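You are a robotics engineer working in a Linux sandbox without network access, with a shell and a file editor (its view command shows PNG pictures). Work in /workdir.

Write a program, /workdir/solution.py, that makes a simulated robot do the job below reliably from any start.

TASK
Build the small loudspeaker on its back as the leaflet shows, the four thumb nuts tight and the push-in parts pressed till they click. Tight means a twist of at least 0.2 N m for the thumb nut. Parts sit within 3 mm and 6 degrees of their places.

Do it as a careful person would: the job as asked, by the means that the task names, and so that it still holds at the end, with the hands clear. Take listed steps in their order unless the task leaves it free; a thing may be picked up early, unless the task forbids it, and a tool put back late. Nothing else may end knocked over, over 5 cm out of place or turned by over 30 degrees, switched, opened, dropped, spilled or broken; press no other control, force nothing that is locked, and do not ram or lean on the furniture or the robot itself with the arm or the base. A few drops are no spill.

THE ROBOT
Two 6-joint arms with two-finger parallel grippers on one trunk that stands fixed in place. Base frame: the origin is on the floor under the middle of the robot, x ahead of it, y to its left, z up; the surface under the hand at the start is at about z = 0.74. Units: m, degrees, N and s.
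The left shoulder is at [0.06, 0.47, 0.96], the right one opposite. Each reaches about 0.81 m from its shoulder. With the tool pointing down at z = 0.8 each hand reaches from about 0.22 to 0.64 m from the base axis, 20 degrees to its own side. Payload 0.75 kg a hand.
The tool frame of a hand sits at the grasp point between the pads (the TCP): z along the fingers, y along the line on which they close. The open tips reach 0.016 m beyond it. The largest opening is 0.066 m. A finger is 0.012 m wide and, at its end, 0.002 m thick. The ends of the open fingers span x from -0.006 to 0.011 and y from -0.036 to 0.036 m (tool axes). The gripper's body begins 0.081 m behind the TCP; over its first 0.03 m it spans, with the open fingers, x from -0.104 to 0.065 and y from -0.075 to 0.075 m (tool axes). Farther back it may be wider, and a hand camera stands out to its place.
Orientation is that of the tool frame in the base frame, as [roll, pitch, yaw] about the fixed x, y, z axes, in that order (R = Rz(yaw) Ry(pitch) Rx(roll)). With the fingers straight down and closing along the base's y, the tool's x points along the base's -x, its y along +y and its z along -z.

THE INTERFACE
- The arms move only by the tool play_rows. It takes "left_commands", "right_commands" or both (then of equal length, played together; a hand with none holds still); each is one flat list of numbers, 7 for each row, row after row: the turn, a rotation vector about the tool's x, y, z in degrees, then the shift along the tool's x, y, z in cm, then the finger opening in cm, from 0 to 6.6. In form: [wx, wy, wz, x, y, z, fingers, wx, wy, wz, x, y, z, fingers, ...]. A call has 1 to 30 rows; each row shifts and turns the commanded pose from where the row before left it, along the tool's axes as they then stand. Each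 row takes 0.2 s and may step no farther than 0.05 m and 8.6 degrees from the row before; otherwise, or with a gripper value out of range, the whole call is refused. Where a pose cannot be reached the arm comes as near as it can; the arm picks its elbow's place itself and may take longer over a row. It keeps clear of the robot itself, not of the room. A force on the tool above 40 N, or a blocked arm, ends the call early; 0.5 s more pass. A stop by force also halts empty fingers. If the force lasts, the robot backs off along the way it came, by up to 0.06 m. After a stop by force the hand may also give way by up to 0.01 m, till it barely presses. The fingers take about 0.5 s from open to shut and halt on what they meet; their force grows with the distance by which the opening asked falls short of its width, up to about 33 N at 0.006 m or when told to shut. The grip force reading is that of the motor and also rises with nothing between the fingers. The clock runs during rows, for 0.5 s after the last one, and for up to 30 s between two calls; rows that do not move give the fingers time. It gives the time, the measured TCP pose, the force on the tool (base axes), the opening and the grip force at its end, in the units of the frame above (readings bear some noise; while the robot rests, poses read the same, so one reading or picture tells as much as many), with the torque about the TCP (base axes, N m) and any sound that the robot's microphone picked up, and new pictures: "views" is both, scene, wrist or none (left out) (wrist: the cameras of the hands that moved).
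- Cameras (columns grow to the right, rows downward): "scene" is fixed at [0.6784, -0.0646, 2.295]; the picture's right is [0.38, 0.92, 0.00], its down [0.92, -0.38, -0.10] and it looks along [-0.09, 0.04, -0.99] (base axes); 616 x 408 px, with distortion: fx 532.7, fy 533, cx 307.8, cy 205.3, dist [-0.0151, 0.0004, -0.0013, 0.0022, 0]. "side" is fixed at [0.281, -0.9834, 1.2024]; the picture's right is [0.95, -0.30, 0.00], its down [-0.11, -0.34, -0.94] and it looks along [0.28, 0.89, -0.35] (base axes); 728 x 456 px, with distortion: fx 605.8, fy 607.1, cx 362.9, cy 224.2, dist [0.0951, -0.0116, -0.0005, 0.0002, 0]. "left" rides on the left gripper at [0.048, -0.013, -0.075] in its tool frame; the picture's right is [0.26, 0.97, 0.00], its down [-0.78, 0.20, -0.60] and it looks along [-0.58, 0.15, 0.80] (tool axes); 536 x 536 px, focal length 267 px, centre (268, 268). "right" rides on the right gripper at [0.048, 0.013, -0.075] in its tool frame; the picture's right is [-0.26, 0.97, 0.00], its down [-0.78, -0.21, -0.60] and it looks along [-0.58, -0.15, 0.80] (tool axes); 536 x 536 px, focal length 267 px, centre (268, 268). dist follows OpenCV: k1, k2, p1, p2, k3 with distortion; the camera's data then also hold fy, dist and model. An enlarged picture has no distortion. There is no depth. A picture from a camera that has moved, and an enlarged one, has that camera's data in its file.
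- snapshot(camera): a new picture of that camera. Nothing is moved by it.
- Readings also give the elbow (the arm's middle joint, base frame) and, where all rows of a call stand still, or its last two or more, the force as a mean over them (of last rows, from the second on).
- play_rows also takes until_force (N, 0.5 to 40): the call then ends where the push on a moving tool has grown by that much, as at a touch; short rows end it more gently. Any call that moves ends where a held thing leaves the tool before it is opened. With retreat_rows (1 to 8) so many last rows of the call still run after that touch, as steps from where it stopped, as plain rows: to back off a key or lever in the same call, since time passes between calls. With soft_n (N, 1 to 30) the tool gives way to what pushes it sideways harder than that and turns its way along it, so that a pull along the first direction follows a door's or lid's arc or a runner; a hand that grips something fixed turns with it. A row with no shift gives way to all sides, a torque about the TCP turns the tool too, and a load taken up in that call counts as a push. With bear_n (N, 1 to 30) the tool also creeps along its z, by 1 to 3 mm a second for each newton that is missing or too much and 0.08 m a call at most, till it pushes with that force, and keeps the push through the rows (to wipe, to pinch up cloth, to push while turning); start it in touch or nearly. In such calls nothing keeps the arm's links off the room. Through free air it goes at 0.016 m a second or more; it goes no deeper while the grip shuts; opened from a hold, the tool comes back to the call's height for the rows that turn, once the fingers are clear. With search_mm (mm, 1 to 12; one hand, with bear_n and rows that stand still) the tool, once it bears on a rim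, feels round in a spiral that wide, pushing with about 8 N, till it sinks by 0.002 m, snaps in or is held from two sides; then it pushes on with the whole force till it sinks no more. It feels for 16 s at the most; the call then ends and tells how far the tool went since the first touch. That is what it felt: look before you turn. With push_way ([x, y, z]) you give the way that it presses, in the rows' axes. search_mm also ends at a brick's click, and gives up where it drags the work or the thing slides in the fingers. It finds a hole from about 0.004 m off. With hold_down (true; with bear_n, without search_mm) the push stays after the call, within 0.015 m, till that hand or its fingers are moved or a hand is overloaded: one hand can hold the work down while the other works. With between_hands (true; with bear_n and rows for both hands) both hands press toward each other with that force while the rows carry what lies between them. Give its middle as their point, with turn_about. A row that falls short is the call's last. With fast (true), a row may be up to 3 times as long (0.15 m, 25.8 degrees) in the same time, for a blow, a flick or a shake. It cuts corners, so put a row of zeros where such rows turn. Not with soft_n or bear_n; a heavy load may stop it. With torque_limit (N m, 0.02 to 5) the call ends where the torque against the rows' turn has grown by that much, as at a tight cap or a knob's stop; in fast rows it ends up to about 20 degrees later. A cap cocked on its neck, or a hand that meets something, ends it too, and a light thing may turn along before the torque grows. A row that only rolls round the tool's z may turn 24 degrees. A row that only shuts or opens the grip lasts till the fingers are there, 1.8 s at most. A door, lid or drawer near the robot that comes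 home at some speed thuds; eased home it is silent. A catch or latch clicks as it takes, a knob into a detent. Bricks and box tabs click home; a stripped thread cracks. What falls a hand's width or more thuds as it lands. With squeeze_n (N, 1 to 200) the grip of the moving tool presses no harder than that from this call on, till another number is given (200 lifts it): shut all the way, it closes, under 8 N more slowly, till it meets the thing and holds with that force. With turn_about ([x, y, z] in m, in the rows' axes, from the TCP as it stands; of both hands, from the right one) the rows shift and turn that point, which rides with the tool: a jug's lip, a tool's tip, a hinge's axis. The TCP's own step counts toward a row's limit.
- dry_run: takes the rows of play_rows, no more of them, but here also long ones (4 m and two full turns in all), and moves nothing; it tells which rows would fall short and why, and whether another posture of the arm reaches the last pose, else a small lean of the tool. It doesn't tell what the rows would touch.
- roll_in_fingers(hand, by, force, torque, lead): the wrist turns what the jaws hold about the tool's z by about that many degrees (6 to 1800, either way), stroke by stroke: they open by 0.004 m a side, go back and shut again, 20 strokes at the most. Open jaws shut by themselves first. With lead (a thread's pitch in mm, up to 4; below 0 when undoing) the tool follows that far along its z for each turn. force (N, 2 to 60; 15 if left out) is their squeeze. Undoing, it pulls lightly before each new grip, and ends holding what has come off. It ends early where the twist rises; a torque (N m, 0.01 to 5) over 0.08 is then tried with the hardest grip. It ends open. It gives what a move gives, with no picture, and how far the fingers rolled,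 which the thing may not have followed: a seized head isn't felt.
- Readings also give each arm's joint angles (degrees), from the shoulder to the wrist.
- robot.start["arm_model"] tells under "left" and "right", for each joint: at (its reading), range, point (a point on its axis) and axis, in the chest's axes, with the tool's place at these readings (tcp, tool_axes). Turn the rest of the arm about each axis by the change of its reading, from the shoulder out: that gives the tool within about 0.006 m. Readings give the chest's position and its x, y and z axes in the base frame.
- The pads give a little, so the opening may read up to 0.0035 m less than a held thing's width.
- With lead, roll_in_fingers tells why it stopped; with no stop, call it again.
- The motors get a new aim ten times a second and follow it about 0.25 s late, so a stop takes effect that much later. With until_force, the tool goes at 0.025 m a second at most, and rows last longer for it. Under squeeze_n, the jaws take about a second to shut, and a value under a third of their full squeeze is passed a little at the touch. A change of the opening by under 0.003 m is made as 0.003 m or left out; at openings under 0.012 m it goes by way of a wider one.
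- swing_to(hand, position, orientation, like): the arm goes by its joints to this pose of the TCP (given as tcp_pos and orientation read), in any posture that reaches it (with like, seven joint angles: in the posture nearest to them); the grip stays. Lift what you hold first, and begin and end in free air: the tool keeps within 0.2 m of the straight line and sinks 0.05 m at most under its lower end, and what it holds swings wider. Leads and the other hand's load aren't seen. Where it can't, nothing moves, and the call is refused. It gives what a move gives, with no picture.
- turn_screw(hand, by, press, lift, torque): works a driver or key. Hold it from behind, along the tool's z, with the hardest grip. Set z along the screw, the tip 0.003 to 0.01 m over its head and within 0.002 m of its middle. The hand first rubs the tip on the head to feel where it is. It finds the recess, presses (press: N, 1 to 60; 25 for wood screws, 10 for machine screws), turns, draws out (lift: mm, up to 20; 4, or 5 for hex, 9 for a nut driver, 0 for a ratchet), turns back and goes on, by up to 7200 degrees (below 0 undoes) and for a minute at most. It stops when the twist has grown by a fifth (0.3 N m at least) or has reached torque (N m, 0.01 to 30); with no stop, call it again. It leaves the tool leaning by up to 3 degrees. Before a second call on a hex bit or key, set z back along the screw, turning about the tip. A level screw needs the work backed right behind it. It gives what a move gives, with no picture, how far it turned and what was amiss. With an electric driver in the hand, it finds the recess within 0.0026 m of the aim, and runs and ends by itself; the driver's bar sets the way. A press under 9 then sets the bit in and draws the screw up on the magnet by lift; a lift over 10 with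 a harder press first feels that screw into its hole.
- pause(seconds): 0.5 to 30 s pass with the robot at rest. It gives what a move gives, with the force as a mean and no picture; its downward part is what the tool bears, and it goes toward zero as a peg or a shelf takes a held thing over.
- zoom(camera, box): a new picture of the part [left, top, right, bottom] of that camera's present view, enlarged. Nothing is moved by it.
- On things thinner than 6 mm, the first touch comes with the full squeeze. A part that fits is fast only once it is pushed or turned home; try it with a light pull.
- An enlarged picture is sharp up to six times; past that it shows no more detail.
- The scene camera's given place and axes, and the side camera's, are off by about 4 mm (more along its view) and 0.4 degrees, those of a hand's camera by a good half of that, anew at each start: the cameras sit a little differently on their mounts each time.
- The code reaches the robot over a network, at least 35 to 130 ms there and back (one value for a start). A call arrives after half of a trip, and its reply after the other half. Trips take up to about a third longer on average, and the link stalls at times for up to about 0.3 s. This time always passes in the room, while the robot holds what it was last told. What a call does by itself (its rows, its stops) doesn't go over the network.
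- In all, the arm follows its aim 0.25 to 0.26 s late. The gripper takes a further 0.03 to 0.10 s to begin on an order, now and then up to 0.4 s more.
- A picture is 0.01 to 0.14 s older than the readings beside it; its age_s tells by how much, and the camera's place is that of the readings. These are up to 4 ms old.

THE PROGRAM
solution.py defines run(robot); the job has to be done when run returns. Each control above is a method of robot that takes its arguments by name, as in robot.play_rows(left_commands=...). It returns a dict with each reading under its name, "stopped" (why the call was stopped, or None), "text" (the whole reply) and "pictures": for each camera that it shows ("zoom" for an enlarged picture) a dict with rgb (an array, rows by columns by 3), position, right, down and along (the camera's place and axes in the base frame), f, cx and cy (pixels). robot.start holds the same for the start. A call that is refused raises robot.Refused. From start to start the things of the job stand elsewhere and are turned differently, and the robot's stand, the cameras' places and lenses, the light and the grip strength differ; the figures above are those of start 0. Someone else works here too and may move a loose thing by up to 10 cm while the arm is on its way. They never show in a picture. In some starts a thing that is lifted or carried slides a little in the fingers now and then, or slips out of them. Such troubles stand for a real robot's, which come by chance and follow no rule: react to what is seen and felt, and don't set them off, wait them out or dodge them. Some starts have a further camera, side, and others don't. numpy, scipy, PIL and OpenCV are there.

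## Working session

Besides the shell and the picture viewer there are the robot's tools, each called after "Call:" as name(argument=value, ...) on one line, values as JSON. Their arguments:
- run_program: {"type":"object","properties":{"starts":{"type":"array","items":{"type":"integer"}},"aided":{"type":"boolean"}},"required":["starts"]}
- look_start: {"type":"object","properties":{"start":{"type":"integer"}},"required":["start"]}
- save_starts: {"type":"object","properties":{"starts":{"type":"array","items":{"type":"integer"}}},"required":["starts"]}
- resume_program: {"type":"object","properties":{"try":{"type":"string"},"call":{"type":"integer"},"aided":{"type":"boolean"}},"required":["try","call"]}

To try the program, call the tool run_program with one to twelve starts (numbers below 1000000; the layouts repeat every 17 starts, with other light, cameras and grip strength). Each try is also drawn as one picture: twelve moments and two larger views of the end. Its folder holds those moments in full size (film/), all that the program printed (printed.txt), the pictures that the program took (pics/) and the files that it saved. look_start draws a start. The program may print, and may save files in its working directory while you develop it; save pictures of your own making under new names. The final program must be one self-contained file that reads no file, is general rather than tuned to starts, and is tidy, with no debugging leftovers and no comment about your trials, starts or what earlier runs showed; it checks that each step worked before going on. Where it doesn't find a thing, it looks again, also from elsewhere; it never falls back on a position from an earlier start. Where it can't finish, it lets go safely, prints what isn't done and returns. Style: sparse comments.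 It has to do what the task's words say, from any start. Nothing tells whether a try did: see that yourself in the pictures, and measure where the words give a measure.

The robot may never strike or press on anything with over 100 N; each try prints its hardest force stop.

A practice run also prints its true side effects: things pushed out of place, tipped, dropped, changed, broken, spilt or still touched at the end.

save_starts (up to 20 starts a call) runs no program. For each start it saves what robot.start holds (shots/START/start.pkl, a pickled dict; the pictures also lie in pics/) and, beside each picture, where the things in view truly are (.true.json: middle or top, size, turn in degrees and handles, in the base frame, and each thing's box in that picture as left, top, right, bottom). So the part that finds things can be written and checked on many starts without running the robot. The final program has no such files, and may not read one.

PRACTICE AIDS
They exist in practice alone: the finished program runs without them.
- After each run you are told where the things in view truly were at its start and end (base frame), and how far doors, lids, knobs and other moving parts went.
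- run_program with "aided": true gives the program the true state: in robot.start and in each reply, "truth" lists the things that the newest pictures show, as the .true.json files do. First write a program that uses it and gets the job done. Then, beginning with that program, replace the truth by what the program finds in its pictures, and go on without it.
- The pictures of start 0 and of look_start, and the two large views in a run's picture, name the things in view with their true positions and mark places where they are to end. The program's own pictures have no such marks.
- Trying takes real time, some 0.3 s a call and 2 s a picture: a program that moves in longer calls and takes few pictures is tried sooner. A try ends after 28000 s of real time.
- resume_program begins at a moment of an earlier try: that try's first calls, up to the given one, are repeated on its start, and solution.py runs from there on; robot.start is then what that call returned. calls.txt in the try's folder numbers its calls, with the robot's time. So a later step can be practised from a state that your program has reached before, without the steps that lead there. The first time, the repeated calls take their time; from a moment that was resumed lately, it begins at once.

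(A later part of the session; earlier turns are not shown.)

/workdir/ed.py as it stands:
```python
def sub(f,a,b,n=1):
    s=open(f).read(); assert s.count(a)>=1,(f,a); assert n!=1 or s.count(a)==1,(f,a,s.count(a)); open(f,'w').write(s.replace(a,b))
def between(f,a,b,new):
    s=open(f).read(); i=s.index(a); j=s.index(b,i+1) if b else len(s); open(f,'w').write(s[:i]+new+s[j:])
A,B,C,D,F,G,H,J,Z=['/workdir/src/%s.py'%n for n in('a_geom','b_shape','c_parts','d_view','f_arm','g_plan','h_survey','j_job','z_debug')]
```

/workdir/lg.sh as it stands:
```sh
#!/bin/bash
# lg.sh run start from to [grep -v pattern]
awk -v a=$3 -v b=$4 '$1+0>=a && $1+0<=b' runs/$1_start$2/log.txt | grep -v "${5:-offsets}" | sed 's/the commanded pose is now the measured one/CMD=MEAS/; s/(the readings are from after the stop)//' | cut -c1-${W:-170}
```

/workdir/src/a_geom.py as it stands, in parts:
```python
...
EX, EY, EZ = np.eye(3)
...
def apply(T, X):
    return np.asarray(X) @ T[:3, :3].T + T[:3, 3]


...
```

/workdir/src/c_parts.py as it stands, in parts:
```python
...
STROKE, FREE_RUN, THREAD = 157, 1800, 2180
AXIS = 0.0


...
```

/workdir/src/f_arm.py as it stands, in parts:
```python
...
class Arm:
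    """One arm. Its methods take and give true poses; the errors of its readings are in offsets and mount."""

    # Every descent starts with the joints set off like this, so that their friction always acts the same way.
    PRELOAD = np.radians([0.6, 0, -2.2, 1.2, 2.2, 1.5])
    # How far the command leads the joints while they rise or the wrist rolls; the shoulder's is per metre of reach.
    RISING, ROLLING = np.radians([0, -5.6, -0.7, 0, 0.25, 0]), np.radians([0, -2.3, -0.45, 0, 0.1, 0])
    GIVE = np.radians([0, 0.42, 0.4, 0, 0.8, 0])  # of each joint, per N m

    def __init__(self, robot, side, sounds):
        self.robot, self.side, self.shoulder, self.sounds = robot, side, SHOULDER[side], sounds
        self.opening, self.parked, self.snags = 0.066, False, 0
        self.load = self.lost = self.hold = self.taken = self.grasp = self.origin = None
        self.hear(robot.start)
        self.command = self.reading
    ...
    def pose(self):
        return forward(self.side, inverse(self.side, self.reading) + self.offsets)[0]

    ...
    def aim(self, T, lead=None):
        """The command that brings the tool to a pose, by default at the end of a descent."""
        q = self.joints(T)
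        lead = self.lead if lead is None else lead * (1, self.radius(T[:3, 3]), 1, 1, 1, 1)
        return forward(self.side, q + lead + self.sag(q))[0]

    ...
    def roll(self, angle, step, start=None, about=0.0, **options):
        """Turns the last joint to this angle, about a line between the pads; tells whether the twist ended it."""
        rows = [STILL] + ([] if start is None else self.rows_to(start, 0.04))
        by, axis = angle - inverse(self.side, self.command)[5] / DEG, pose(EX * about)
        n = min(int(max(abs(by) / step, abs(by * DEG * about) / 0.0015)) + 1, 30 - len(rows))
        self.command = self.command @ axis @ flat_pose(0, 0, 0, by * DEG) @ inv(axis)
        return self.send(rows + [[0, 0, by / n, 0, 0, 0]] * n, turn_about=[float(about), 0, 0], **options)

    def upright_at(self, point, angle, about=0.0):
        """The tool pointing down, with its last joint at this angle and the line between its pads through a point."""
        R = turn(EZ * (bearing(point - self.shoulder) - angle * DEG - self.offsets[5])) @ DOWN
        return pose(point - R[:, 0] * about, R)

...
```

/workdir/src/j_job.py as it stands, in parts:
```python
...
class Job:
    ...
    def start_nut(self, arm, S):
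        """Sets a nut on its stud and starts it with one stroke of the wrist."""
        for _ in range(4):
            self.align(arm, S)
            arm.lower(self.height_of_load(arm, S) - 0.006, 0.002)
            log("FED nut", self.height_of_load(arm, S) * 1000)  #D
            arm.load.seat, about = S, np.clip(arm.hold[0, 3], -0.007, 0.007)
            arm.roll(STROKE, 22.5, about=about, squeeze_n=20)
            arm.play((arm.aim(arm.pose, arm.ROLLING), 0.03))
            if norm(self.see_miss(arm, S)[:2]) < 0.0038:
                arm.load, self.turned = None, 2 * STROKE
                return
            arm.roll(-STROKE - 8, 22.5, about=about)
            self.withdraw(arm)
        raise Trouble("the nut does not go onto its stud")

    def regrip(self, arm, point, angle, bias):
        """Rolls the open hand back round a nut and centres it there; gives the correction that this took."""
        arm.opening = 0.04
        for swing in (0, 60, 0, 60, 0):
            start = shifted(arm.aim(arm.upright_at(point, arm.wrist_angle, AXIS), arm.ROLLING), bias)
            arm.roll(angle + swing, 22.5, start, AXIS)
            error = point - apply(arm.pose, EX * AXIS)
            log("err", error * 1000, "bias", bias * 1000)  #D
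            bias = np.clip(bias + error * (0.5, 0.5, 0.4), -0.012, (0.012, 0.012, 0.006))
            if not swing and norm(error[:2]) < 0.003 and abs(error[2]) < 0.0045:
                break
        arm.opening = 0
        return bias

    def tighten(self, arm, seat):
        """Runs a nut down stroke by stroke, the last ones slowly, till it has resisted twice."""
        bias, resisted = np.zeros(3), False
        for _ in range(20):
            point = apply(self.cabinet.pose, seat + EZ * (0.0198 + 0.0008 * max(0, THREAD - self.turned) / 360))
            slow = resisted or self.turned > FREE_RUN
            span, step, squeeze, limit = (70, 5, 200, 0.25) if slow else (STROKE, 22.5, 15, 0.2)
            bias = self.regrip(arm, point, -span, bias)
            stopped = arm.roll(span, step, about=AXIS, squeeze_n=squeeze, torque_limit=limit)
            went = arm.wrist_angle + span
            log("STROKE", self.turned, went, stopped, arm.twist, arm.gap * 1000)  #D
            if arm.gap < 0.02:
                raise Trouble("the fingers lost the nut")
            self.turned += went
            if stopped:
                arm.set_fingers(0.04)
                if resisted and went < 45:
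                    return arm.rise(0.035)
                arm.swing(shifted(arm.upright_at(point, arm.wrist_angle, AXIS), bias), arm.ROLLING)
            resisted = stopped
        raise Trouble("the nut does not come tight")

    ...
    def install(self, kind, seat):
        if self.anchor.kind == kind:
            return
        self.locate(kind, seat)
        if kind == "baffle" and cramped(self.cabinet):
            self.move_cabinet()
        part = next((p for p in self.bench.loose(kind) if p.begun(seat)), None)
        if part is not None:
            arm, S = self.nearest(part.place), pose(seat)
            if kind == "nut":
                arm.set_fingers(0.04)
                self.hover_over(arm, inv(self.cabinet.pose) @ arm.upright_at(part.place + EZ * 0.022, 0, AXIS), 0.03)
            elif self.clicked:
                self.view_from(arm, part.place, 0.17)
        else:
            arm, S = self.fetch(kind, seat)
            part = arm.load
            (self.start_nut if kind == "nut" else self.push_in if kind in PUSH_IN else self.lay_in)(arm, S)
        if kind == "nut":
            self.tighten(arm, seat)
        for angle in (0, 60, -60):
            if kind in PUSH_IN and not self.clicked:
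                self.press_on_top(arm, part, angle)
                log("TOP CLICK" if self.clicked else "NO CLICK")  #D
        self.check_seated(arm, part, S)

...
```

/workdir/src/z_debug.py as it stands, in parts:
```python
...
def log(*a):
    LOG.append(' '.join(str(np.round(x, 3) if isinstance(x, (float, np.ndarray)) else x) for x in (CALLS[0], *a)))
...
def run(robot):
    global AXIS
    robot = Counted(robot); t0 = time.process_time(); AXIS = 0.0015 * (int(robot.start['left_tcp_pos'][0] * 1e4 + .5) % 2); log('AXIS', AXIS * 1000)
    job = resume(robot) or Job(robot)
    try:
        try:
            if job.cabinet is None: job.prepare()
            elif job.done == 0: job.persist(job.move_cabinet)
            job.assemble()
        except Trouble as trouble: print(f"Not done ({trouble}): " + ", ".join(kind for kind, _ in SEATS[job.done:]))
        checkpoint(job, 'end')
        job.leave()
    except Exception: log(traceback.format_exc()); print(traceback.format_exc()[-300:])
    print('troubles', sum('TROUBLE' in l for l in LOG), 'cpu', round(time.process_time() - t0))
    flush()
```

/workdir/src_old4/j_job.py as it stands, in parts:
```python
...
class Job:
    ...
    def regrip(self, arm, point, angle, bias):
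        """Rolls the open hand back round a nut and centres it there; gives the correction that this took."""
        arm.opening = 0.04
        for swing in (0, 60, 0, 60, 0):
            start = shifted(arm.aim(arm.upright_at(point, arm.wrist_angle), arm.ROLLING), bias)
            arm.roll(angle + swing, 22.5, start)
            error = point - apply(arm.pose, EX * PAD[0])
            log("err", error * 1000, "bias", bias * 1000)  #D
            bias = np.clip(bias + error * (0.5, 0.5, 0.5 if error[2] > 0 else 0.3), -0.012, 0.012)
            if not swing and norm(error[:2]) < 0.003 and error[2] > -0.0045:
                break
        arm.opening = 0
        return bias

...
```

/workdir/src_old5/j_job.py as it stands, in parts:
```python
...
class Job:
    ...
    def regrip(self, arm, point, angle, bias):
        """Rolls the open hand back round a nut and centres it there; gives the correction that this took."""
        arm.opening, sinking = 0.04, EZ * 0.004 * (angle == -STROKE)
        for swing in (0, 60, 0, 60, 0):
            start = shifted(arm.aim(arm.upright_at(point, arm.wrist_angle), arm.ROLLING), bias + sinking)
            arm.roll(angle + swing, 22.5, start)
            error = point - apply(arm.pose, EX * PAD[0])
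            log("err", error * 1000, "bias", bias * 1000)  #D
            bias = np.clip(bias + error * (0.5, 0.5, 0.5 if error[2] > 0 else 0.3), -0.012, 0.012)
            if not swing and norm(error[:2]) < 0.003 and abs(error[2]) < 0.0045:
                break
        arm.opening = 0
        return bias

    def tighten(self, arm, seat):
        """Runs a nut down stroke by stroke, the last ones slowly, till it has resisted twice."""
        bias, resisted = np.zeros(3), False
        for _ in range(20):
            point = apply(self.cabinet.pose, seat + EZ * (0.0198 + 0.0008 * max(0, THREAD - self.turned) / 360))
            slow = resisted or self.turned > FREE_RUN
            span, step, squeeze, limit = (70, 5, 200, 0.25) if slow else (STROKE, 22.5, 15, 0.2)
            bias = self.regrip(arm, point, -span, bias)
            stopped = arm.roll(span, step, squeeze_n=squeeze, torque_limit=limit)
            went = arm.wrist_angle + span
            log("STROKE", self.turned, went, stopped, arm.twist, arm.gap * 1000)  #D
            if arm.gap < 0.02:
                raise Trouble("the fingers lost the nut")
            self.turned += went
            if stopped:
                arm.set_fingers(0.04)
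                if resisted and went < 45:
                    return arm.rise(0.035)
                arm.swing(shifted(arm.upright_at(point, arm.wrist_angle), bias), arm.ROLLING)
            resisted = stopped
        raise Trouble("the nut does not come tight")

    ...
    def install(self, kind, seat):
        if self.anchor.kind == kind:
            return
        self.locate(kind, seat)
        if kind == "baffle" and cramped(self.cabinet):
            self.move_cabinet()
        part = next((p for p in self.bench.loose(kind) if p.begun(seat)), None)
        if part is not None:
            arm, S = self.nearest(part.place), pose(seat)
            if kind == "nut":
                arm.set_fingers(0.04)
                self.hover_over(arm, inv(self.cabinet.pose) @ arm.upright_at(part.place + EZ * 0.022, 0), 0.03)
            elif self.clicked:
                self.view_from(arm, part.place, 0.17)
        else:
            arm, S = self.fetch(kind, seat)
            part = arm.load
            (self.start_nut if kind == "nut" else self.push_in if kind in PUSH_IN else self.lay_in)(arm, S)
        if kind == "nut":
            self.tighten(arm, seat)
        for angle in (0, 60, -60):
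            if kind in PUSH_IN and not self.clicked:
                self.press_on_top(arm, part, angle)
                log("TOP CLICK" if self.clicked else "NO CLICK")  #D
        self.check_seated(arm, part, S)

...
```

```bash
cd /workdir && cat > p1.py <<'EOF'
from ed import *
# A
sub(F,"np.radians([0, -2.3, -0.45, 0, 0.1, 0])","np.radians([0, -3.3, -0.55, 0, 0.1, 0])")
sub(C,"AXIS = 0.0\n","")
sub(J,"arm.roll(STROKE, 22.5, about=about, squeeze_n=20)","arm.roll(STROKE, 22.5, arm.aim(arm.pose, 0.3 * arm.ROLLING), about, squeeze_n=20)")
sub(J,"arm.upright_at(point, arm.wrist_angle, AXIS), arm.ROLLING), bias)","arm.upright_at(point, arm.wrist_angle), arm.ROLLING), bias)")
sub(J,"arm.roll(angle + swing, 22.5, start, AXIS)","arm.roll(angle + swing, 22.5, start)")
sub(J,"error = point - apply(arm.pose, EX * AXIS)","error = point - arm.pose[:3, 3]")
sub(J,"-0.012, (0.012, 0.012, 0.006))","-0.012, (0.012, 0.012, 0.01))")
sub(J,"arm.roll(span, step, about=AXIS, squeeze_n","arm.roll(span, step, squeeze_n")
sub(J,"arm.upright_at(point, arm.wrist_angle, AXIS), bias), arm.ROLLING)","arm.upright_at(point, arm.wrist_angle), bias), arm.ROLLING)")
sub(J,"part.place + EZ * 0.022, 0, AXIS), 0.03)","part.place + EZ * 0.022, 0), 0.03)")
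sub(Z,"    global AXIS\n","")
sub(Z,"; AXIS = 0.0015 * (int(robot.start['left_tcp_pos'][0] * 1e4 + .5) % 2); log('AXIS', AXIS * 1000)","")
EOF
python3 p1.py && grep -n AXIS src/* ; W=170 ./lg.sh 034 107 160 200 "fit|offsets|hold|rise" | head -80
```

```text
160 fit 49 block q 0.7 n 193 [-0.3 -0.1 0.1] [-0.1 -0.8 -0.0]
160 fit 50 block q 0.81 n 193 [0.2 -0.3 0.4] [-0.3 -4.3 0.1]
160 hold block [ 2.   0.2 24.5] [-0.012 -0.005 -1.   ]
160 fit 51 cabinet q 0.91 n 426 [0.9 -0.4 -0.1] [-0.0 -0.4 0.1]
160 offsets left [ 0.4  0.1 -0.6 -0.3  2.   4.7] [3.0 1.9 1.1]
160 MISS block [-1.9 5.9 63.3] [2.8 2.1 0.3]
160 TRUTH block [0.323, 0.103, 0.837] -90.0 4 [0.823, 0.851]
161 call l 233.8 [320.5  95.  785. ] 49.1 [2.6, -2.5, 5.4] -0.07 -120.3
161 descend miss [0.4 0.4 1.0] [0.0 -0.4 0.2] lead [-0.1 -0.1 -0.2 -0.4  0.1  0.1]
162 fit 52 block q 0.75 n 163 [-0.6 -0.1 0.1] [0.2 2.4 -0.2]
162 fit 53 block q 0.77 n 163 [-0.5 0.2 0.8] [1.5 2.6 -0.8]
162 hold block [ 1.7  0.1 24.5] [ 0.044 -0.001 -0.999]
162 fit 54 cabinet q 0.97 n 305 [1.0 0.1 -0.2] [0.1 -0.5 0.0]
162 offsets left [ 0.5  0.1 -0.6 -0.3  2.   4.7] [3.0 1.8 1.1]
162 MISS block [-0.3 0.3 0.8] [0.2 3.0 -0.0]
162 TRUTH block [0.324, 0.098, 0.775] -90.0 0 [0.763, 0.787]
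163 call l 235.6 [319.9  95.2 773.4] 49.1 [2.8, -3.2, 5.4] -0.06 -120.2
163 FED block -0.296 limit 2.0
164 call l 236.5 [319.9  94.9 771.7] 49.1 [2.3, -2.0, 8.9] -0.03 -120.2
164 FED block -2.014 limit 2.0
165 fit 55 block q 0.76 n 152 [-0.3 -0.2 0.5] [0.3 2.0 -0.3]
165 hold block [ 2.   0.2 24.1] [ 0.036  0.003 -0.999]
165 fit 56 cabinet q 0.96 n 280 [0.6 0.1 -0.2] [0.2 -0.4 -0.0]
165 offsets left [ 0.5  0.1 -0.5 -0.4  2.   4.7] [3.1 1.8 1.1]
165 MISS block [-0.5 0.1 -1.7] [0.2 2.4 -0.0]
165 TRUTH block [0.324, 0.098, 0.762] -90.0 0 [0.75, 0.774]
166 call l 238.0 [318.3  95.7 768.4] 66.0 [-1.4, 2.5, 2.3] 0.02 -120.3
167 call l 239.2 [317.8  95.9 799.7] 66.0 [-0.6, 1.6, -7.1] 0.02 -120.5
167 rise [-0.6 0.2 -0.3] [-0.0 0.1 -0.2]
168 fit 57 cabinet q 0.92 n 379 [0.4 0.0 0.5] [0.1 -0.4 -0.0]
168 offsets left [ 0.5  0.1 -0.5 -0.4  2.   4.8] [3.1 1.8 1.2]
168 fit 58 block q 0.86 n 122 [0.5 0.4 -0.6] [0.3 0.9 0.2]
168 SEATED block 0.859 [0.8 0.3 -0.6] [0.3 0.9 0.2] []
168 TRUTH block [0.324, 0.098, 0.762] -90.0 0 [0.75, 0.774]
168 TRUTH cabinet [0.299, 0.048, 0.785] -91.0 0 [0.74, 0.831]
168 CHECKPOINT baffle
168 INSTALL baffle right [ 0.639 -0.396  0.749]
169 call r 240.7 [  58.2 -180.9  983.5] 59.8 [1.3, 2.7, 0.3] 0.01 1.4
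170 call l 241.7 [317.2  96.4 814.3] 66.0 [-1.5, 1.6, -7.7] 0.04 -120.5
170 rise [-0.7 0.5 0.6] [-0.0 0.0 -0.0]
171 call l 244.1 [ 59.2 172.6 980.3] 66.0 [1.4, -11.4, 0.9] -0.03 4.4
172 call r 246.5 [ 653.1 -403.7  827. ] 59.8 [-27.2, -1.5, -1.2] -0.04 101.3
173 call r 248.7 [ 656.3 -403.5  807.9] 59.8 [5.6, 0.1, 4.2] 0.01 101.4
173 descend miss [-1.2 0.2 -2.7] [-0.2 0.4 -0.2] lead [-0.1 -0.2  0.   0.1 -0.3 -0.2]
174 fit 59 baffle q 0.89 n 487 [-3.4 1.2 2.0] [0.5 0.7 0.2]
175 call r 251.3 [ 654.  -402.1  765.9] 59.8 [3.4, 0.7, 4.2] -0.02 99.8
175 descend miss [-0.4 0.6 -1.5] [0.4 0.2 0.1] lead [-0.1 -0.4  0.2 -0.2 -0.4 -0. ]
176 call r 252.8 [ 654.1 -402.2  764.3] 43.1 [-27.1, -1.3, 4.2] -0.07 99.7
176 GRIP baffle gap 43.1 width 44.2
177 call r 254.9 [ 626.6 -405.8  763.3] 43.1 [26.2, 1.3, -6.2] 0.01 98.1
178 call r 256.3 [ 628.3 -406.1  801.4] 43.1 [0.8, -0.3, -10.2] -0.05 98.6
178 rise [1.8 -0.4 5.1] [-0.0 -0.8 0.0]
179 fit 60 baffle q 0.93 n 326 [-0.1 -0.1 0.6] [-0.2 0.3 0.0]
179 hold baffle [  3.  -17.2  11.8] [ 0.009  0.001 -1.   ]
180 call r 258.4 [ 629.3 -406.   845.5] 43.1 [-0.4, 0.1, -11.0] -0.01 99.2
180 rise [1.1 -0.0 4.9] [-0.0 -0.7 0.2]
181 call r 261.0 [469.7 -95.8 825.6] 44.2 [-13.8, -14.3, -5.3] -0.03 -31.7 stops so far: 1, the hardest at 40 N stopped (right hand): the force on the tool passed its lim
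181 SWING STOPPED
182 call r 266.3 [300.9  32.7 887.1] 44.1 [11.8, 25.3, -3.3] -0.06 -112.5 stops so far: 1, the hardest at 40 N
183 fit 61 baffle q 0.21 n 250 [1.0 -0.2 0.0] [-0.0 1.1 -1.2]
183 fit 62 baffle q 0.35 n 242 [0.3 0.0 1.0] [-2.6 6.6 -1.4]
183 fit 63 baffle q 0.15 n 245 [2.3 -1.0 -1.0] [0.9 1.4 -1.7]
183 fit 64 baffle q 0.86 n 278 [0.2 -0.8 -3.4] [-7.6 -1.2 -0.4]
183 SLID [-0.5 -0.8 -3.3] [-7.4 8.8 -1.2]
183 hold baffle [  2.4 -16.4  15.7] [ 0.157 -0.134 -0.978]
183 fit 65 cabinet q 0.31 n 106 [-0.1 -0.2 0.0] [-0.0 0.0 -0.1]
183 fit 66 cabinet q 0.33 n 109 [0.2 -0.5 0.4] [-0.0 0.1 -0.5]
183 MISS baffle [4.9 -0.8 31.0] [-8.6 8.3 -2.1]
183 TRUTH baffle [0.306, 0.05, 0.88] -92.0 12 [0.838, 0.922]
184 call r 271.9 [300.1  37.3 880.6] 44.1 [1.4, 3.7, 2.4] -0.02 -109.2 stops so far: 1, the hardest at 40 N
184 descend miss [5.5 6.9 27.6] [2.5 -1.7 -0.3] lead [-0.1  1.7  1.5  0.6 -0.9 -0.5]
185 fit 67 baffle q 0.92 n 278 [0.1 0.0 0.0] [0.1 -0.1 -0.0]
185 hold baffle [  2.5 -16.4  15.7] [ 0.155 -0.132 -0.979]
185 fit 68 cabinet q 0.23 n 115 [-0.7 0.2 -1.1] [-0.0 0.0 -0.0]
185 fit 69 cabinet q 0.4 n 112 [-2.5 -0.1 -0.9] [0.0 0.0 -2.0]
185 MISS baffle [6.0 7.4 28.6] [2.6 -1.8 -0.3]
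185 TRUTH baffle [0.306, 0.055, 0.877] -91.0 3 [0.857, 0.898]
186 call r 276.2 [294.7  30.4 853. ] 44.1 [-0.3, 0.5, 2.1] -0.07 -109.9 stops so far: 1, the hardest at 40 N
186 descend miss [0.1 -0.1 -0.0] [-0.0 0.1 -0.0] lead [-0.   1.7  1.5  0.5 -0.9 -0.5]
187 fit 70 baffle q 0.88 n 291 [0.1 0.1 -0.0] [0.0 -0.1 -0.1]
```

```bash
cd /workdir && cat src/d_view.py src/a_geom.py | head -230; cat lg.sh tr.sh
```

```text
# ---------------------------------------------------------------- seeing

class View:
    """A picture with the pose of its camera (x right, y down, z along)."""

    def __init__(self, picture, camera=None):
        self.rgb = picture["rgb"].astype(np.float32)
        self.f, self.centre = float(picture["f"]), np.array([picture["cx"], picture["cy"]]) - 0.5
        self.size = np.array(self.rgb.shape[1::-1])
        self.camera = camera_pose(picture) if camera is None else camera
        self.arm, self.fingers = None, []
        self.key = picture.get('position'), picture.get('age_s'), picture['cx']  #D

    def project(self, X):
        q = (np.asarray(X) - self.camera[:3, 3]) @ self.camera[:3, :3]
        return q[..., :2] / np.maximum(q[..., 2:], 1e-3) * self.f + self.centre, q[..., 2]

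    def rays(self, uv):
        return np.c_[(uv - self.centre) / self.f, np.ones(len(uv))] @ self.camera[:3, :3].T

    def on_plane(self, uv, z):
        rays = self.rays(np.reshape(uv, (-1, 2)))
        return self.camera[:3, 3] + rays * (z - self.camera[2, 3]) / np.minimum(rays[:, 2:], -1e-3)

    def inside(self, uv, margin=3):
        return ((uv > margin) & (uv < self.size - 1 - margin)).all(-1)

    def render(self, uv, bodies):
        """Depth, expected colour and index of the body (-1: none) seen at these pixels."""
        rays = self.rays(uv)
        depth, colour, owner = np.full(len(uv), np.inf), np.tile(np.float64(WOOD), (len(uv), 1)), np.full(len(uv), -1)
        for k, (shape, T) in enumerate(bodies):
            d, c, n = shape.cast(apply(inv(T), self.camera[:3, 3]), rays @ T[:3, :3])
            hit = d < depth
            depth[hit], owner[hit] = d[hit], k
            colour[hit] = c[hit] * (0.6 + 0.4 * np.clip(n[hit] @ T[2, :3], 0, 1))[:, None]
        depth[(owner < 0) & (self.on_plane(uv, TABLE)[:, 0] < STAND[0])] = 0  # edges against the stand don't count
        return depth, colour, owner

    def edges(self, shape, T, others=(), pitch=4.0):
        """The visible edges of a shape: points in its frame, normals in the picture, expected colour steps."""
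        eye = apply(inv(T), self.camera[:3, 3])
        P, tangent = shape.outline(eye, lambda p: pitch * norm(p - eye) / self.f)
        uv, z = self.project(apply(T, P))
        along = self.project(apply(T, P + 1e-4 * tangent))[0] - uv
        keep = self.inside(uv) & (z > 0.02) & (np.linalg.norm(along, axis=1) * z / self.f > 2e-5)
        P, uv, z, normal = P[keep], uv[keep], z[keep], unit(along[keep])[:, ::-1] * (1, -1)
        probes = np.vstack([uv + k * normal for k in (-0.15, 0.15, -1.2, 1.2)])
        depth, colour, owner = (a.reshape(4, len(P), *a.shape[1:])
                                for a in self.render(probes, [(shape, T), *others, *self.fingers]))
        slack = np.maximum(1.5 * MM, 2.5 * z / self.f)
        close, far = colour[1] - colour[0], colour[3] - colour[2]
        strength = np.linalg.norm(far, axis=1) / np.linalg.norm(colour[2] + colour[3], axis=1) * 2
        keep = ((depth[:2].min(0) > z - slack) & (owner[:2] == 0).any(0) & (strength > 0.15)
                & ((owner[2:] <= 0) | (depth[2:] > z - slack)).all(0) & ((close * far).sum(1) > 0.3 * (far * far).sum(1)))
        # Foam and bright metal may be darker or lighter than anything but black, the baffle than anything but wood.
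        known = (colour[2:].max(2).min(0) < 60) | all(shape is not SHAPES[kind] for kind in ("block", "nut", "tweeter"))
        known &= (colour[2:].max((0, 2)) > 100) | (shape is not SHAPES["baffle"])
        return P[keep], normal[keep], (unit(far) * known[:, None])[keep]

    def response(self, uv, normal, step, reach, blur):
        """How well the picture matches the expected colour steps, along each normal."""
        s = np.arange(-reach - 1.0, reach + 1.1, 0.5)
        image = cv2.GaussianBlur(self.rgb, (0, 0), blur)
        profile = 0
        for side in (-1.2, 0, 1.2):
            at = (uv + side * normal[:, ::-1] * (1, -1))[:, None] + s[:, None] * normal[:, None]
            profile = profile + cv2.remap(image, at.astype(np.float32), None, cv2.INTER_LINEAR,
                                          borderMode=cv2.BORDER_REPLICATE) / 3
        change = profile[:, 4:] - profile[:, :-4]
        size = np.linalg.norm(change, axis=2)
        agree = np.where(step.any(1)[:, None], np.einsum("nsc,nc->ns", change, step) / (size + 1e-6), 0.7)
        mean = unit(profile[:, 4:] + profile[:, :-4])
        hue = np.linalg.norm(change - mean * (change * mean).sum(2, keepdims=True), axis=2)
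        return s[2:-2], size * np.clip(agree + 0.1, 0, 1) + hue, np.linalg.norm(profile[:, 2:-2], axis=2)

    def candidates(self, uv, normal, step, reach, blur):
        """For each edge point the few best places along its normal, and how distinct they are (0 to 1)."""
        s, score, bright = self.response(uv, normal, step, reach, blur)
        a, b, c = score[:, :-2], score[:, 1:-1], score[:, 2:]
        peak = np.where((b >= a) & (b > c), b / (bright[:, 1:-1] * 0.06 + 6) * max(1, blur), 0)
        rows, best = np.arange(len(uv))[:, None], np.argsort(-peak, axis=1)[:, :4]
        fine = 0.25 * (a - c) / np.minimum(a - 2 * b + c, -1e-6)
        peak = peak[rows, best]
        return (s[1:-1] + np.clip(fine, -0.25, 0.25))[rows, best], np.clip(peak - 0.45, 0, None) / (peak + 0.3)

    def jacobian(self, X, origin, normal):
        """Change of the edges' places along their normals with a nudge of the body."""
        q = (X - self.camera[:3, 3]) @ self.camera[:3, :3]
        g = (np.c_[normal, -(normal * q[:, :2]).sum(1) / q[:, 2]] * self.f / q[:, 2:]) @ self.camera[:3, :3].T
        return np.c_[g, np.cross(X - origin, g)]

    def coarse(self, shape, T, others, reach):
        """Slides a shape across the picture, by up to reach pixels, to where its edges match best."""
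        P, normal, step = self.edges(shape, T, others)
        if len(P) < 8:
            return T, 0.0
        pick = np.linspace(0, len(P) - 1, min(len(P), 150)).astype(int)
        (uv, z), normal, step = self.project(apply(T, P[pick])), normal[pick], step[pick]
        grid = float(np.clip(np.ptp(uv, axis=0).max() / 45, 1, 4))
        image = cv2.GaussianBlur(self.rgb, (0, 0), 0.8 * grid)
        scale = (np.linalg.norm(image, axis=2, keepdims=True) * 0.06 + 6) / grid * 4
        gx, gy = (cv2.Sobel(image, -1, dx, 1 - dx) / scale for dx in (1, 0))
        s = np.arange(-(reach // grid), reach // grid + 1) * grid
        shifts = np.stack(np.meshgrid(s, s), -1).reshape(-1, 2)
        shifts = shifts[np.linalg.norm(shifts, axis=1) <= reach]
        at = (uv[None] + shifts[:, None]).astype(np.float32)
        known = step.any(1)
        step = np.where(known[:, None], step, (0.8, 0.5, 0.2))
        ax, ay = ((cv2.remap(g, at, None, cv2.INTER_LINEAR) * step).sum(2) for g in (gx, gy))
        across = ax * normal[:, 0] + ay * normal[:, 1]
        across = np.where(known, across, np.abs(across))
        score = (np.clip(across, 0, None) ** 3 / (np.hypot(ax, ay) ** 3 + 0.8 * np.hypot(ax, ay) ** 2 + 0.05)).mean(1)
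        k = np.argmax(score * (1 - 0.15 * (shifts ** 2).sum(1) / reach ** 2))
        return shifted(T, self.camera[:3, :2] @ shifts[k] * np.median(z) / self.f), float(score[k])

    def fit(self, shape, prior, cov, others=(), start=None, reach=8):
        """Fits a shape's edges to the picture, given a prior pose and its covariance."""
        T = prior if start is None else start
        firm = np.linalg.inv(cov)
        for reach in [r for r in (16, 8, 4) if r <= reach] + [2.5, 2]:
            P, normal, step = self.edges(shape, T, others)
            if len(P) < 8:
                return Fit(prior, np.zeros((6, 6)), 0.0, 0)
            seen = self.project(apply(T, P))[0]
            places, distinct = self.candidates(seen, normal, step, int(reach + 1), max(0.7, reach / 8))
            for width in np.geomspace(reach * 0.7, max(reach * 0.25, 0.7), 5):
                X = apply(T, P)
                miss = places - ((self.project(X)[0] - seen) * normal).sum(1)[:, None]
                vote = distinct / (1 + (miss / width) ** 2) ** 2
                rows, k = np.arange(len(P)), vote.argmax(1)
                miss, J = miss[rows, k], self.jacobian(X, T[:3, 3], normal)
                weight = vote[rows, k] / (width ** 2 + len(P) / 150)
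                info = (J.T * weight) @ J
                T = nudged(T, np.linalg.solve(info + firm, J.T @ (weight * miss) - firm @ offset(T, prior)))
        good = np.clip(2.5 * distinct, 0, 1) * (np.abs(places - (places[rows, k] - miss)[:, None]) < 1.2)
        return Fit(T, info, float(good.max(1).mean()), len(P))

    def find(self, shape, prior, cov, others=(), least=0.6):
        """Like fit, but searches as widely as the covariance asks."""
        reach = 3 * np.sqrt(np.linalg.eigvalsh(cov[:3, :3])[-1]) * self.f / norm(prior[:3, 3] - self.camera[:3, 3])
        fit = self.fit(shape, prior, cov, others) if reach < 12 else Fit(prior, None, 0.0, 0)
        if fit.quality < max(least, 0.8):
            twist, size = min(np.sqrt(cov[5, 5]), 15 * DEG), np.abs(shape.boxes)[:, :6].max() if shape.boxes else 0.03
            steps = int(twist * max(size, 0.06) / 0.0035 + 0.6) if shape.boxes or prior[2, 2] < 0.9 else 0
            starts = [self.coarse(shape, nudged(prior, np.r_[0, 0, 0, 0, 0, a]), others, np.clip(reach, 15, 90))
                      for a in np.linspace(-2 * twist, 2 * twist, 2 * steps + 1) * (steps > 0)]
            for start, _ in sorted(starts, key=lambda s: -s[1])[:2]:
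                fit = max(fit, self.fit(shape, prior, cov, others, start), key=lambda f: f.quality)
        log_fit(self, shape, prior, fit, others)  #D
        return fit


class Fit:
    def __init__(self, T, info, quality, count):
        self.pose, self.info, self.quality, self.count = T, info, quality, count


def camera_pose(picture):
    axes = np.array([picture["right"], picture["down"], picture["along"]], float).T
    return pose(picture["position"], Rotation.from_matrix(axes).as_matrix())

"""Builds the small loudspeaker: board, damping blocks, baffle, thumb nuts, drivers, vents, knob."""
import itertools
import re

import cv2
import numpy as np
from scipy.linalg import block_diag
from scipy.optimize import linprog
from scipy.spatial import ConvexHull
from scipy.spatial.transform import Rotation

MM = 0.001
DEG = np.pi / 180
TABLE = 0.74
STAND = (0.19, 0.83)  # the front and the top of the robot's stand
EX, EY, EZ = np.eye(3)
DOWN = np.diag([-1.0, 1.0, -1.0])
HANDS = ("left", "right")


class Trouble(Exception):
    """A step did not work out."""


class Stopped(Trouble):
    """A move ended early."""


# ---------------------------------------------------------------- geometry

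def norm(v):
    return float(np.linalg.norm(v))


def unit(v):
    return v / (np.linalg.norm(v, axis=-1, keepdims=True) + 1e-12)


def wrap(a, period=2 * np.pi):
    return (a + period / 2) % period - period / 2


def turn(v):
    return cv2.Rodrigues(np.asarray(v, float))[0]


def turn_of(R):
    return Rotation.from_matrix(R).as_rotvec()


def pose(p=(0, 0, 0), R=np.eye(3)):
    T = np.eye(4)
    T[:3, :3], T[:3, 3] = R, p
    return T


def flat_pose(x, y, z, yaw=0.0):
    return pose((x, y, z), turn(EZ * yaw))


def inv(T):
    return pose(-T[:3, :3].T @ T[:3, 3], T[:3, :3].T)


def apply(T, X):
    return np.asarray(X) @ T[:3, :3].T + T[:3, 3]

#!/bin/bash
# lg.sh run start from to [grep -v pattern]
awk -v a=$3 -v b=$4 '$1+0>=a && $1+0<=b' runs/$1_start$2/log.txt | grep -v "${5:-offsets}" | sed 's/the commanded pose is now the measured one/CMD=MEAS/; s/(the readings are from after the stop)//' | cut -c1-${W:-170}
#!/bin/bash
# tr.sh runprefix: the steps and troubles of each start
for d in runs/$1*; do echo "== $d"; grep -h "TROUBLE\|SLID\|NOT SEEN\|NO CLICK\|SEARCHED\|TOP PRESS\|AGAIN\|REFUSED\|SWING ST\|AT SEAT" $d/log.txt | sed "s/\['.*line [0-9]*, in \([a-z_]*\).*line [0-9]*, in \([a-z_]*\).*/(\1 \2)/; s/TROUBLE/!!/; s/  */ /g" | cut -c1-${W:-110} | tr '\n' ';'; echo; done
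```

```bash
cd /workdir && for d in runs/03[2-4]*; do grep -H -B3 -A2 "SWING STOPPED" $d/log.txt | grep -v "fit\|offsets" | sed 's/runs\///; s/\/log.txt//' | cut -c1-150; done | head -90
```

```text
034_start107-180 call r 258.4 [ 629.3 -406.   845.5] 43.1 [-0.4, 0.1, -11.0] -0.01 99.2
034_start107-180 rise [1.1 -0.0 4.9] [-0.0 -0.7 0.2]
034_start107-181 call r 261.0 [469.7 -95.8 825.6] 44.2 [-13.8, -14.3, -5.3] -0.03 -31.7 stops so far: 1, the hardest at 40 N stopped (right hand): the
034_start107:181 SWING STOPPED
034_start107-182 call r 266.3 [300.9  32.7 887.1] 44.1 [11.8, 25.3, -3.3] -0.06 -112.5 stops so far: 1, the hardest at 40 N
--
034_start107-274 call r 448.3 [ 629.  -409.3  846.4] 43.1 [4.4, 0.0, -9.0] 0.0 100.8 stops so far: 1, the hardest at 40 N
034_start107-274 rise [2.4 0.2 5.4] [-0.0 -0.7 0.0]
034_start107-275 call r 451.0 [442.6 -74.8 853.5] 43.1 [-15.8, -20.9, -3.7] -0.03 -46.0 stops so far: 2, the hardest at 40 N stopped (right hand): the
034_start107:275 SWING STOPPED
034_start107-276 call r 454.9 [300.4  22.6 880.2] 43.1 [11.6, 25.0, -2.4] -0.05 -114.7 stops so far: 2, the hardest at 40 N
034_start117-403 call r 674.1 [ 520.7 -361.1  795.8] 24.4 [-0.8, -0.2, -7.0] 0.06 -10.9
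034_start117-403 rise [-0.7 0.2 -3.9] [-0.0 0.3 -0.2]
034_start117-404 call r 676.0 [ 533.3 -210.1  818.3] 24.4 [10.5, 5.6, -2.1] -0.04 38.7 stops so far: 1, the hardest at 40 N stopped (right hand): the 
034_start117:404 SWING STOPPED
034_start117-405 call r 679.8 [439.3  50.7 802.4] 24.4 [16.5, 18.6, -5.1] 0.12 130.1 stops so far: 1, the hardest at 40 N
```

```bash
cd /workdir && W=150 ./lg.sh 034 107 186 262 "fit\|offsets\|rise\|call" | head -90
```

```text
186 descend miss [0.1 -0.1 -0.0] [-0.0 0.1 -0.0] lead [-0.   1.7  1.5  0.5 -0.9 -0.5]
187 hold baffle [  2.5 -16.4  15.8] [ 0.155 -0.133 -0.979]
187 MISS baffle [0.2 -0.0 -0.1] [-0.1 0.1 -0.1]
187 TRUTH baffle [0.3, 0.048, 0.849] -91.0 0 [0.836, 0.861]
188 FED baffle 20.339 limit 15.5
190 WIGGLED baffle 20.097
192 WIGGLED baffle 19.09
192 AGAIN
195 hold baffle [  2.4 -16.5  13.8] [ 0.158 -0.147 -0.976]
195 MISS baffle [0.5 -2.2 42.1] [-0.8 0.0 -0.4]
195 TRUTH baffle [0.3, 0.046, 0.891] -91.0 1 [0.876, 0.905]
196 descend miss [-4.0 -1.2 -7.1] [-0.7 0.9 0.4] lead [-0.2  1.1  1.3 -0.2 -1.1  0.1]
197 hold baffle [  2.4 -16.6  13.2] [ 0.142 -0.131 -0.981]
197 MISS baffle [-4.3 -1.2 -6.7] [0.3 -0.1 0.5]
197 TRUTH baffle [0.295, 0.047, 0.843] -90.0 1 [0.83, 0.856]
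198 descend miss [-0.7 -1.3 -6.5] [-0.2 0.1 -0.0] lead [-0.2  0.8  0.9 -0.2 -0.6  0. ]
199 hold baffle [  2.4 -16.7  13. ] [ 0.143 -0.125 -0.982]
199 MISS baffle [-0.7 -1.3 -6.3] [0.1 0.2 0.0]
199 TRUTH baffle [0.299, 0.047, 0.843] -90.0 0 [0.831, 0.855]
200 descend miss [-0.6 -1.2 -6.1] [-0.4 0.2 -0.1] lead [-0.2  0.6  0.8 -0.2 -0.4 -0. ]
201 hold baffle [  2.5 -16.8  12.7] [ 0.139 -0.116 -0.983]
201 MISS baffle [-0.6 -1.3 -5.9] [0.1 -0.0 -0.1]
201 TRUTH baffle [0.299, 0.047, 0.843] -91.0 0 [0.831, 0.856]
202 descend miss [-0.1 -0.9 -4.4] [-0.4 0.2 0.1] lead [-0.1  0.4  0.8 -0.2 -0.4  0. ]
203 hold baffle [  2.5 -16.8  12.5] [ 0.136 -0.111 -0.984]
203 MISS baffle [-0.1 -1.0 -4.3] [-0.0 0.0 0.0]
203 TRUTH baffle [0.3, 0.047, 0.845] -90.0 0 [0.832, 0.857]
204 FED baffle 20.498 limit 15.5
206 WIGGLED baffle 20.584
208 WIGGLED baffle 20.356
208 AGAIN
211 hold baffle [  2.5 -16.8  11.5] [ 0.125 -0.119 -0.985]
211 MISS baffle [-0.2 -2.1 34.5] [-0.9 -0.3 0.1]
211 TRUTH baffle [0.299, 0.047, 0.883] -90.0 1 [0.868, 0.898]
212 descend miss [-0.1 -0.7 -3.3] [-0.2 0.2 -0.2] lead [-0.1  0.1  0.7 -0.3 -0.3 -0.1]
213 hold baffle [  2.5 -16.9  11.6] [ 0.127 -0.121 -0.984]
213 MISS baffle [-0.1 -0.7 -3.5] [-0.3 0.3 -0.2]
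213 TRUTH baffle [0.3, 0.047, 0.846] -91.0 0 [0.833, 0.859]
214 FED baffle 20.416 limit 15.5
216 WIGGLED baffle 20.845
218 WIGGLED baffle 20.618
218 AGAIN
221 SLID [-0.4 -0.1 5.1] [0.5 -3.3 -0.2]
221 hold baffle [  2.7 -16.9  10.6] [ 0.1   -0.126 -0.987]
221 MISS baffle [0.3 -2.6 34.0] [-0.8 -1.3 -0.0]
221 TRUTH baffle [0.3, 0.046, 0.883] -90.0 2 [0.867, 0.899]
222 descend miss [-0.4 -0.8 0.9] [-0.1 0.1 0.0] lead [-0.1  0.2  0.6 -0.3 -0.6 -0. ]
223 hold baffle [  2.7 -16.9  10.7] [ 0.1   -0.126 -0.987]
223 MISS baffle [-0.4 -0.8 0.9] [-0.1 0.1 0.0]
223 TRUTH baffle [0.3, 0.047, 0.85] -90.0 0 [0.837, 0.863]
224 descend miss [0.1 0.1 -0.5] [0.2 -0.0 0.3] lead [-0.1  0.2  0.5 -0.4 -0.4  0.2]
225 hold baffle [  2.7 -16.9  10.7] [ 0.1   -0.126 -0.987]
225 MISS baffle [0.0 0.2 -0.5] [0.1 -0.0 0.3]
225 TRUTH baffle [0.3, 0.048, 0.849] -90.0 0 [0.836, 0.861]
226 FED baffle 20.721 limit 15.5
228 WIGGLED baffle 21.333
230 WIGGLED baffle 21.269
230 AGAIN
233 REFUSED [  65.   32.  -24.   -2.   65. -114.] [  1.  59. -51.  16.  86.  97.] [0.302 0.042 0.955] [ 0.631 -0.403  0.831]
236 hold baffle [  3. -17.  10.] [ 0.06  -0.132 -0.989]
237 descend miss [1.0 -0.2 -0.9] [-0.5 0.1 -0.4] lead [-0.2 -0.2  1.3  0.1 -0.7 -0.4]
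247 cand baffle [ 0.637 -0.398] [np.float64(1.34), np.float64(1.05)]
247 cand baffle [ 0.696 -0.465] [np.float64(0.77), np.float64(0.65)]
247 cand baffle [ 0.863 -0.683] [np.float64(0.75), np.float64(0.73)]
247 cand baffle [ 0.863 -0.622] [np.float64(0.64), np.float64(0.61)]
247 found baffle [ 0.637 -0.398  0.749] [-0.027 -0.128  0.991] 1.34
247 cand woofer [0.414 0.272] [np.float64(1.36)]
247 cand woofer [ 0.206 -0.083] [np.float64(0.36)]
247 cand woofer [0.403 0.247] [np.float64(0.45)]
247 found woofer [0.414 0.272 0.74 ] [-0. -0.  1.] 1.36
247 cand vent [0.655 0.321] [np.float64(1.32), np.float64(1.03)]
247 cand vent [0.283 0.286] [np.float64(0.78), np.float64(0.77)]
247 cand vent [0.659 0.341] [np.float64(0.7), np.float64(0.65)]
247 cand vent [0.58  0.333] [np.float64(0.68), np.float64(0.62)]
247 cand vent [0.297 0.272] [np.float64(0.73), np.float64(0.78)]
247 cand vent [0.669 0.308] [np.float64(0.71), np.float64(0.66)]
247 cand vent [0.306 0.265] [np.float64(1.29)]
247 cand vent [0.611 0.326] [np.float64(0.86)]
247 cand vent [0.621 0.322] [np.float64(0.78)]
247 cand vent [0.499 0.33 ] [np.float64(0.45)]
247 cand vent [0.312 0.264] [np.float64(0.83)]
247 found vent [0.655 0.321 0.753] [-0.971  0.224  0.087] 1.32
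247 found vent [0.306 0.265 0.74 ] [0. 0. 1.] 1.29
247 cand tweeter [0.527 0.52 ] [np.float64(1.23)]
247 cand tweeter [ 0.73  -0.099] [np.float64(0.75)]
247 cand tweeter [0.724 0.272] [np.float64(0.72)]
247 found tweeter [0.527 0.52  0.74 ] [ 0. -0.  1.] 1.23
247 cand nut [0.516 0.338] [np.float64(1.31)]
247 cand nut [ 0.315 -0.307] [np.float64(1.24)]
247 cand nut [ 0.333 -0.232] [np.float64(1.22)]
```

```bash
cd /workdir && W=420 ./lg.sh 034 107 184 192 "fit\|offsets\|rise" | grep call; W=420 ./lg.sh 034 107 204 208 "fit\|offsets\|rise" | grep call; ls runs/034_start107/film; python3 crop.py runs/034_start107 2 500 187 225 >/dev/null
```

```text
184 call r 271.9 [300.1  37.3 880.6] 44.1 [1.4, 3.7, 2.4] -0.02 -109.2 stops so far: 1, the hardest at 40 N
186 call r 276.2 [294.7  30.4 853. ] 44.1 [-0.3, 0.5, 2.1] -0.07 -109.9 stops so far: 1, the hardest at 40 N
188 call r 278.6 [296.   31.8 846.3] 44.1 [3.4, 9.1, 14.0] -0.13 -109.7 stops so far: 1, the hardest at 40 N
189 call r 279.6 [296.   31.8 846.2] 44.1 [2.3, 7.5, 15.9] -0.14 -109.7 stops so far: 1, the hardest at 40 N
190 call r 284.6 [297.2  32.9 845.8] 44.1 [-2.6, -3.4, 7.8] 0.13 -110.0 stops so far: 1, the hardest at 40 N
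191 call r 285.6 [297.2  32.9 845.8] 44.1 [0.9, 1.1, 10.0] 0.06 -109.9 stops so far: 1, the hardest at 40 N
192 call r 290.6 [298.5  33.2 844.7] 44.0 [-3.5, -8.3, 5.6] 0.2 -109.6 stops so far: 1, the hardest at 40 N
204 call r 312.8 [295.9  30.6 843.7] 43.7 [2.8, 8.4, 15.8] -0.16 -110.8 stops so far: 1, the hardest at 40 N
205 call r 313.8 [295.9  30.6 843.6] 43.7 [2.7, 8.9, 16.8] -0.1 -110.7 stops so far: 1, the hardest at 40 N
206 call r 318.8 [297.6  31.8 843.5] 43.7 [1.1, 3.2, 10.5] 0.08 -110.7 stops so far: 1, the hardest at 40 N
207 call r 319.8 [297.6  31.8 843.4] 43.7 [4.6, 10.4, 15.1] 0.02 -110.6 stops so far: 1, the hardest at 40 N
208 call r 324.7 [298.1  32.6 843.2] 43.7 [-1.2, -3.5, 9.9] 0.18 -111.1 stops so far: 1, the hardest at 40 N
00_0s.png
01_52s.png
02_92s.png
03_149s.png
04_210s.png
05_302s.png
06_429s.png
07_594s.png
08_777s.png
09_959s.png
10_1125s.png
11_1262s.png
```

View /tmp/m.png

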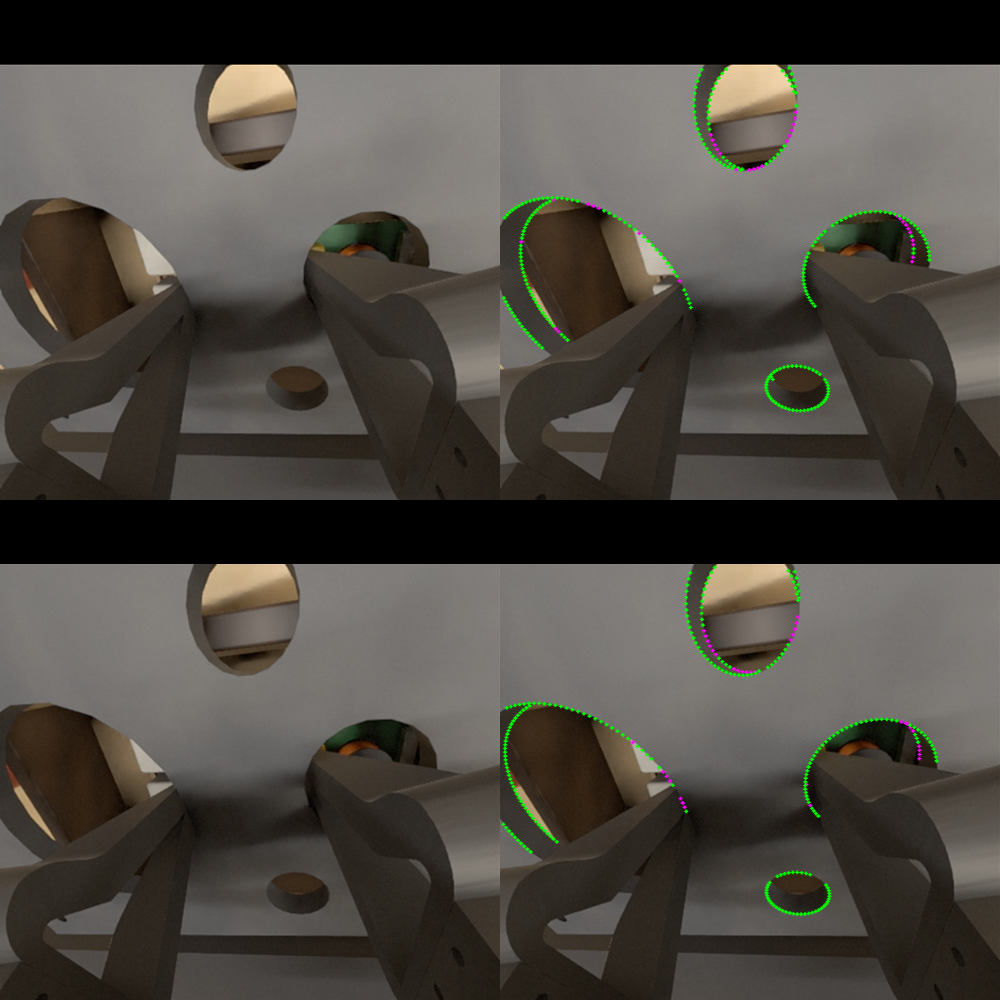

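```bash
cd /workdir && W=150 ./lg.sh 034 107 168 300 "offsets\|rise\|call" | grep "cabinet" | head -40
```

```text
168 fit 57 cabinet q 0.92 n 379 [0.4 0.0 0.5] [0.1 -0.4 -0.0]
168 TRUTH cabinet [0.299, 0.048, 0.785] -91.0 0 [0.74, 0.831]
183 fit 65 cabinet q 0.31 n 106 [-0.1 -0.2 0.0] [-0.0 0.0 -0.1]
183 fit 66 cabinet q 0.33 n 109 [0.2 -0.5 0.4] [-0.0 0.1 -0.5]
185 fit 68 cabinet q 0.23 n 115 [-0.7 0.2 -1.1] [-0.0 0.0 -0.0]
185 fit 69 cabinet q 0.4 n 112 [-2.5 -0.1 -0.9] [0.0 0.0 -2.0]
187 fit 71 cabinet q 0.26 n 82 [0.2 -0.2 -0.3] [-0.0 0.0 -0.0]
187 fit 72 cabinet q 0.32 n 70 [2.6 -0.3 -0.2] [0.0 0.0 0.3]
195 fit 74 cabinet q 0.2 n 118 [-0.9 0.2 -0.7] [-0.0 0.0 -0.3]
195 fit 75 cabinet q 0.21 n 107 [3.5 -0.2 -0.6] [0.0 0.0 0.2]
197 fit 77 cabinet q 0.19 n 53 [0.9 -0.5 3.6] [0.0 0.0 0.1]
197 fit 78 cabinet q 0.22 n 55 [1.2 -1.0 2.7] [0.0 0.0 -0.1]
199 fit 80 cabinet q 0.26 n 58 [0.6 0.5 0.3] [0.0 -0.0 -0.0]
199 fit 81 cabinet q 0.21 n 89 [-5.5 1.9 0.9] [0.0 0.0 1.3]
201 fit 83 cabinet q 0.25 n 59 [0.3 0.4 0.3] [0.0 0.0 -0.1]
201 fit 84 cabinet q 0.38 n 59 [-2.1 2.7 -0.9] [0.0 0.0 2.9]
203 fit 86 cabinet q 0.26 n 56 [0.3 -0.2 0.3] [-0.0 0.0 0.0]
203 fit 87 cabinet q 0.36 n 56 [2.9 0.8 -0.3] [0.0 0.0 0.2]
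211 fit 89 cabinet q 0.22 n 104 [0.6 0.4 0.1] [0.0 0.0 -0.1]
211 fit 90 cabinet q 0.2 n 117 [-1.8 0.9 -0.1] [-0.0 0.0 -0.8]
213 fit 92 cabinet q 0.36 n 56 [2.7 0.3 -0.2] [0.0 0.0 0.4]
213 fit 93 cabinet q 0.37 n 55 [3.1 0.2 -0.2] [0.0 0.0 0.2]
221 fit 96 cabinet q 0.22 n 117 [-2.3 0.7 -0.6] [-0.0 0.0 -0.7]
221 fit 97 cabinet q 0.23 n 114 [-1.7 0.7 -0.1] [-0.0 0.0 -1.0]
223 fit 99 cabinet q 0.35 n 71 [2.7 0.2 -0.1] [0.0 0.0 0.2]
223 fit 100 cabinet q 0.32 n 75 [0.6 0.1 0.0] [0.0 0.0 -0.6]
225 fit 102 cabinet q 0.35 n 79 [-0.6 0.3 -0.1] [-0.0 0.0 -0.4]
225 fit 103 cabinet q 0.35 n 77 [-0.1 0.2 -0.0] [0.0 0.0 -0.8]
247 fit 105 cabinet q 0.19 n 689 [-10.2 -3.0 0.4] [0.0 -0.0 -1.3]
247 fit 106 cabinet q 0.91 n 693 [-21.2 -0.1 0.9] [0.1 0.3 -6.9]
251 fit 107 cabinet q 0.77 n 401 [-1.4 -0.3 0.5] [-0.1 -0.1 -0.1]
254 GRIP cabinet gap 11.8 width 11.6
262 fit 108 cabinet q 0.83 n 632 [2.0 1.4 1.0] [0.1 -0.1 -0.5]
262 TRUTH cabinet [0.297, 0.039, 0.785] -88.0 0 [0.74, 0.831]
277 fit 112 cabinet q 0.69 n 110 [0.9 0.4 0.4] [0.1 -0.0 0.1]
277 fit 113 cabinet q 0.71 n 109 [1.1 1.5 -0.5] [0.0 -0.0 0.1]
279 fit 115 cabinet q 0.8 n 88 [0.2 0.2 0.2] [0.1 0.0 0.0]
281 fit 117 cabinet q 0.8 n 89 [-0.8 0.5 0.0] [0.1 0.0 0.1]
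283 fit 119 cabinet q 0.73 n 79 [-0.5 0.0 -0.3] [0.1 0.0 -0.0]
286 fit 121 cabinet q 0.76 n 35 [0.2 0.1 0.3] [0.0 0.1 -0.0]
```

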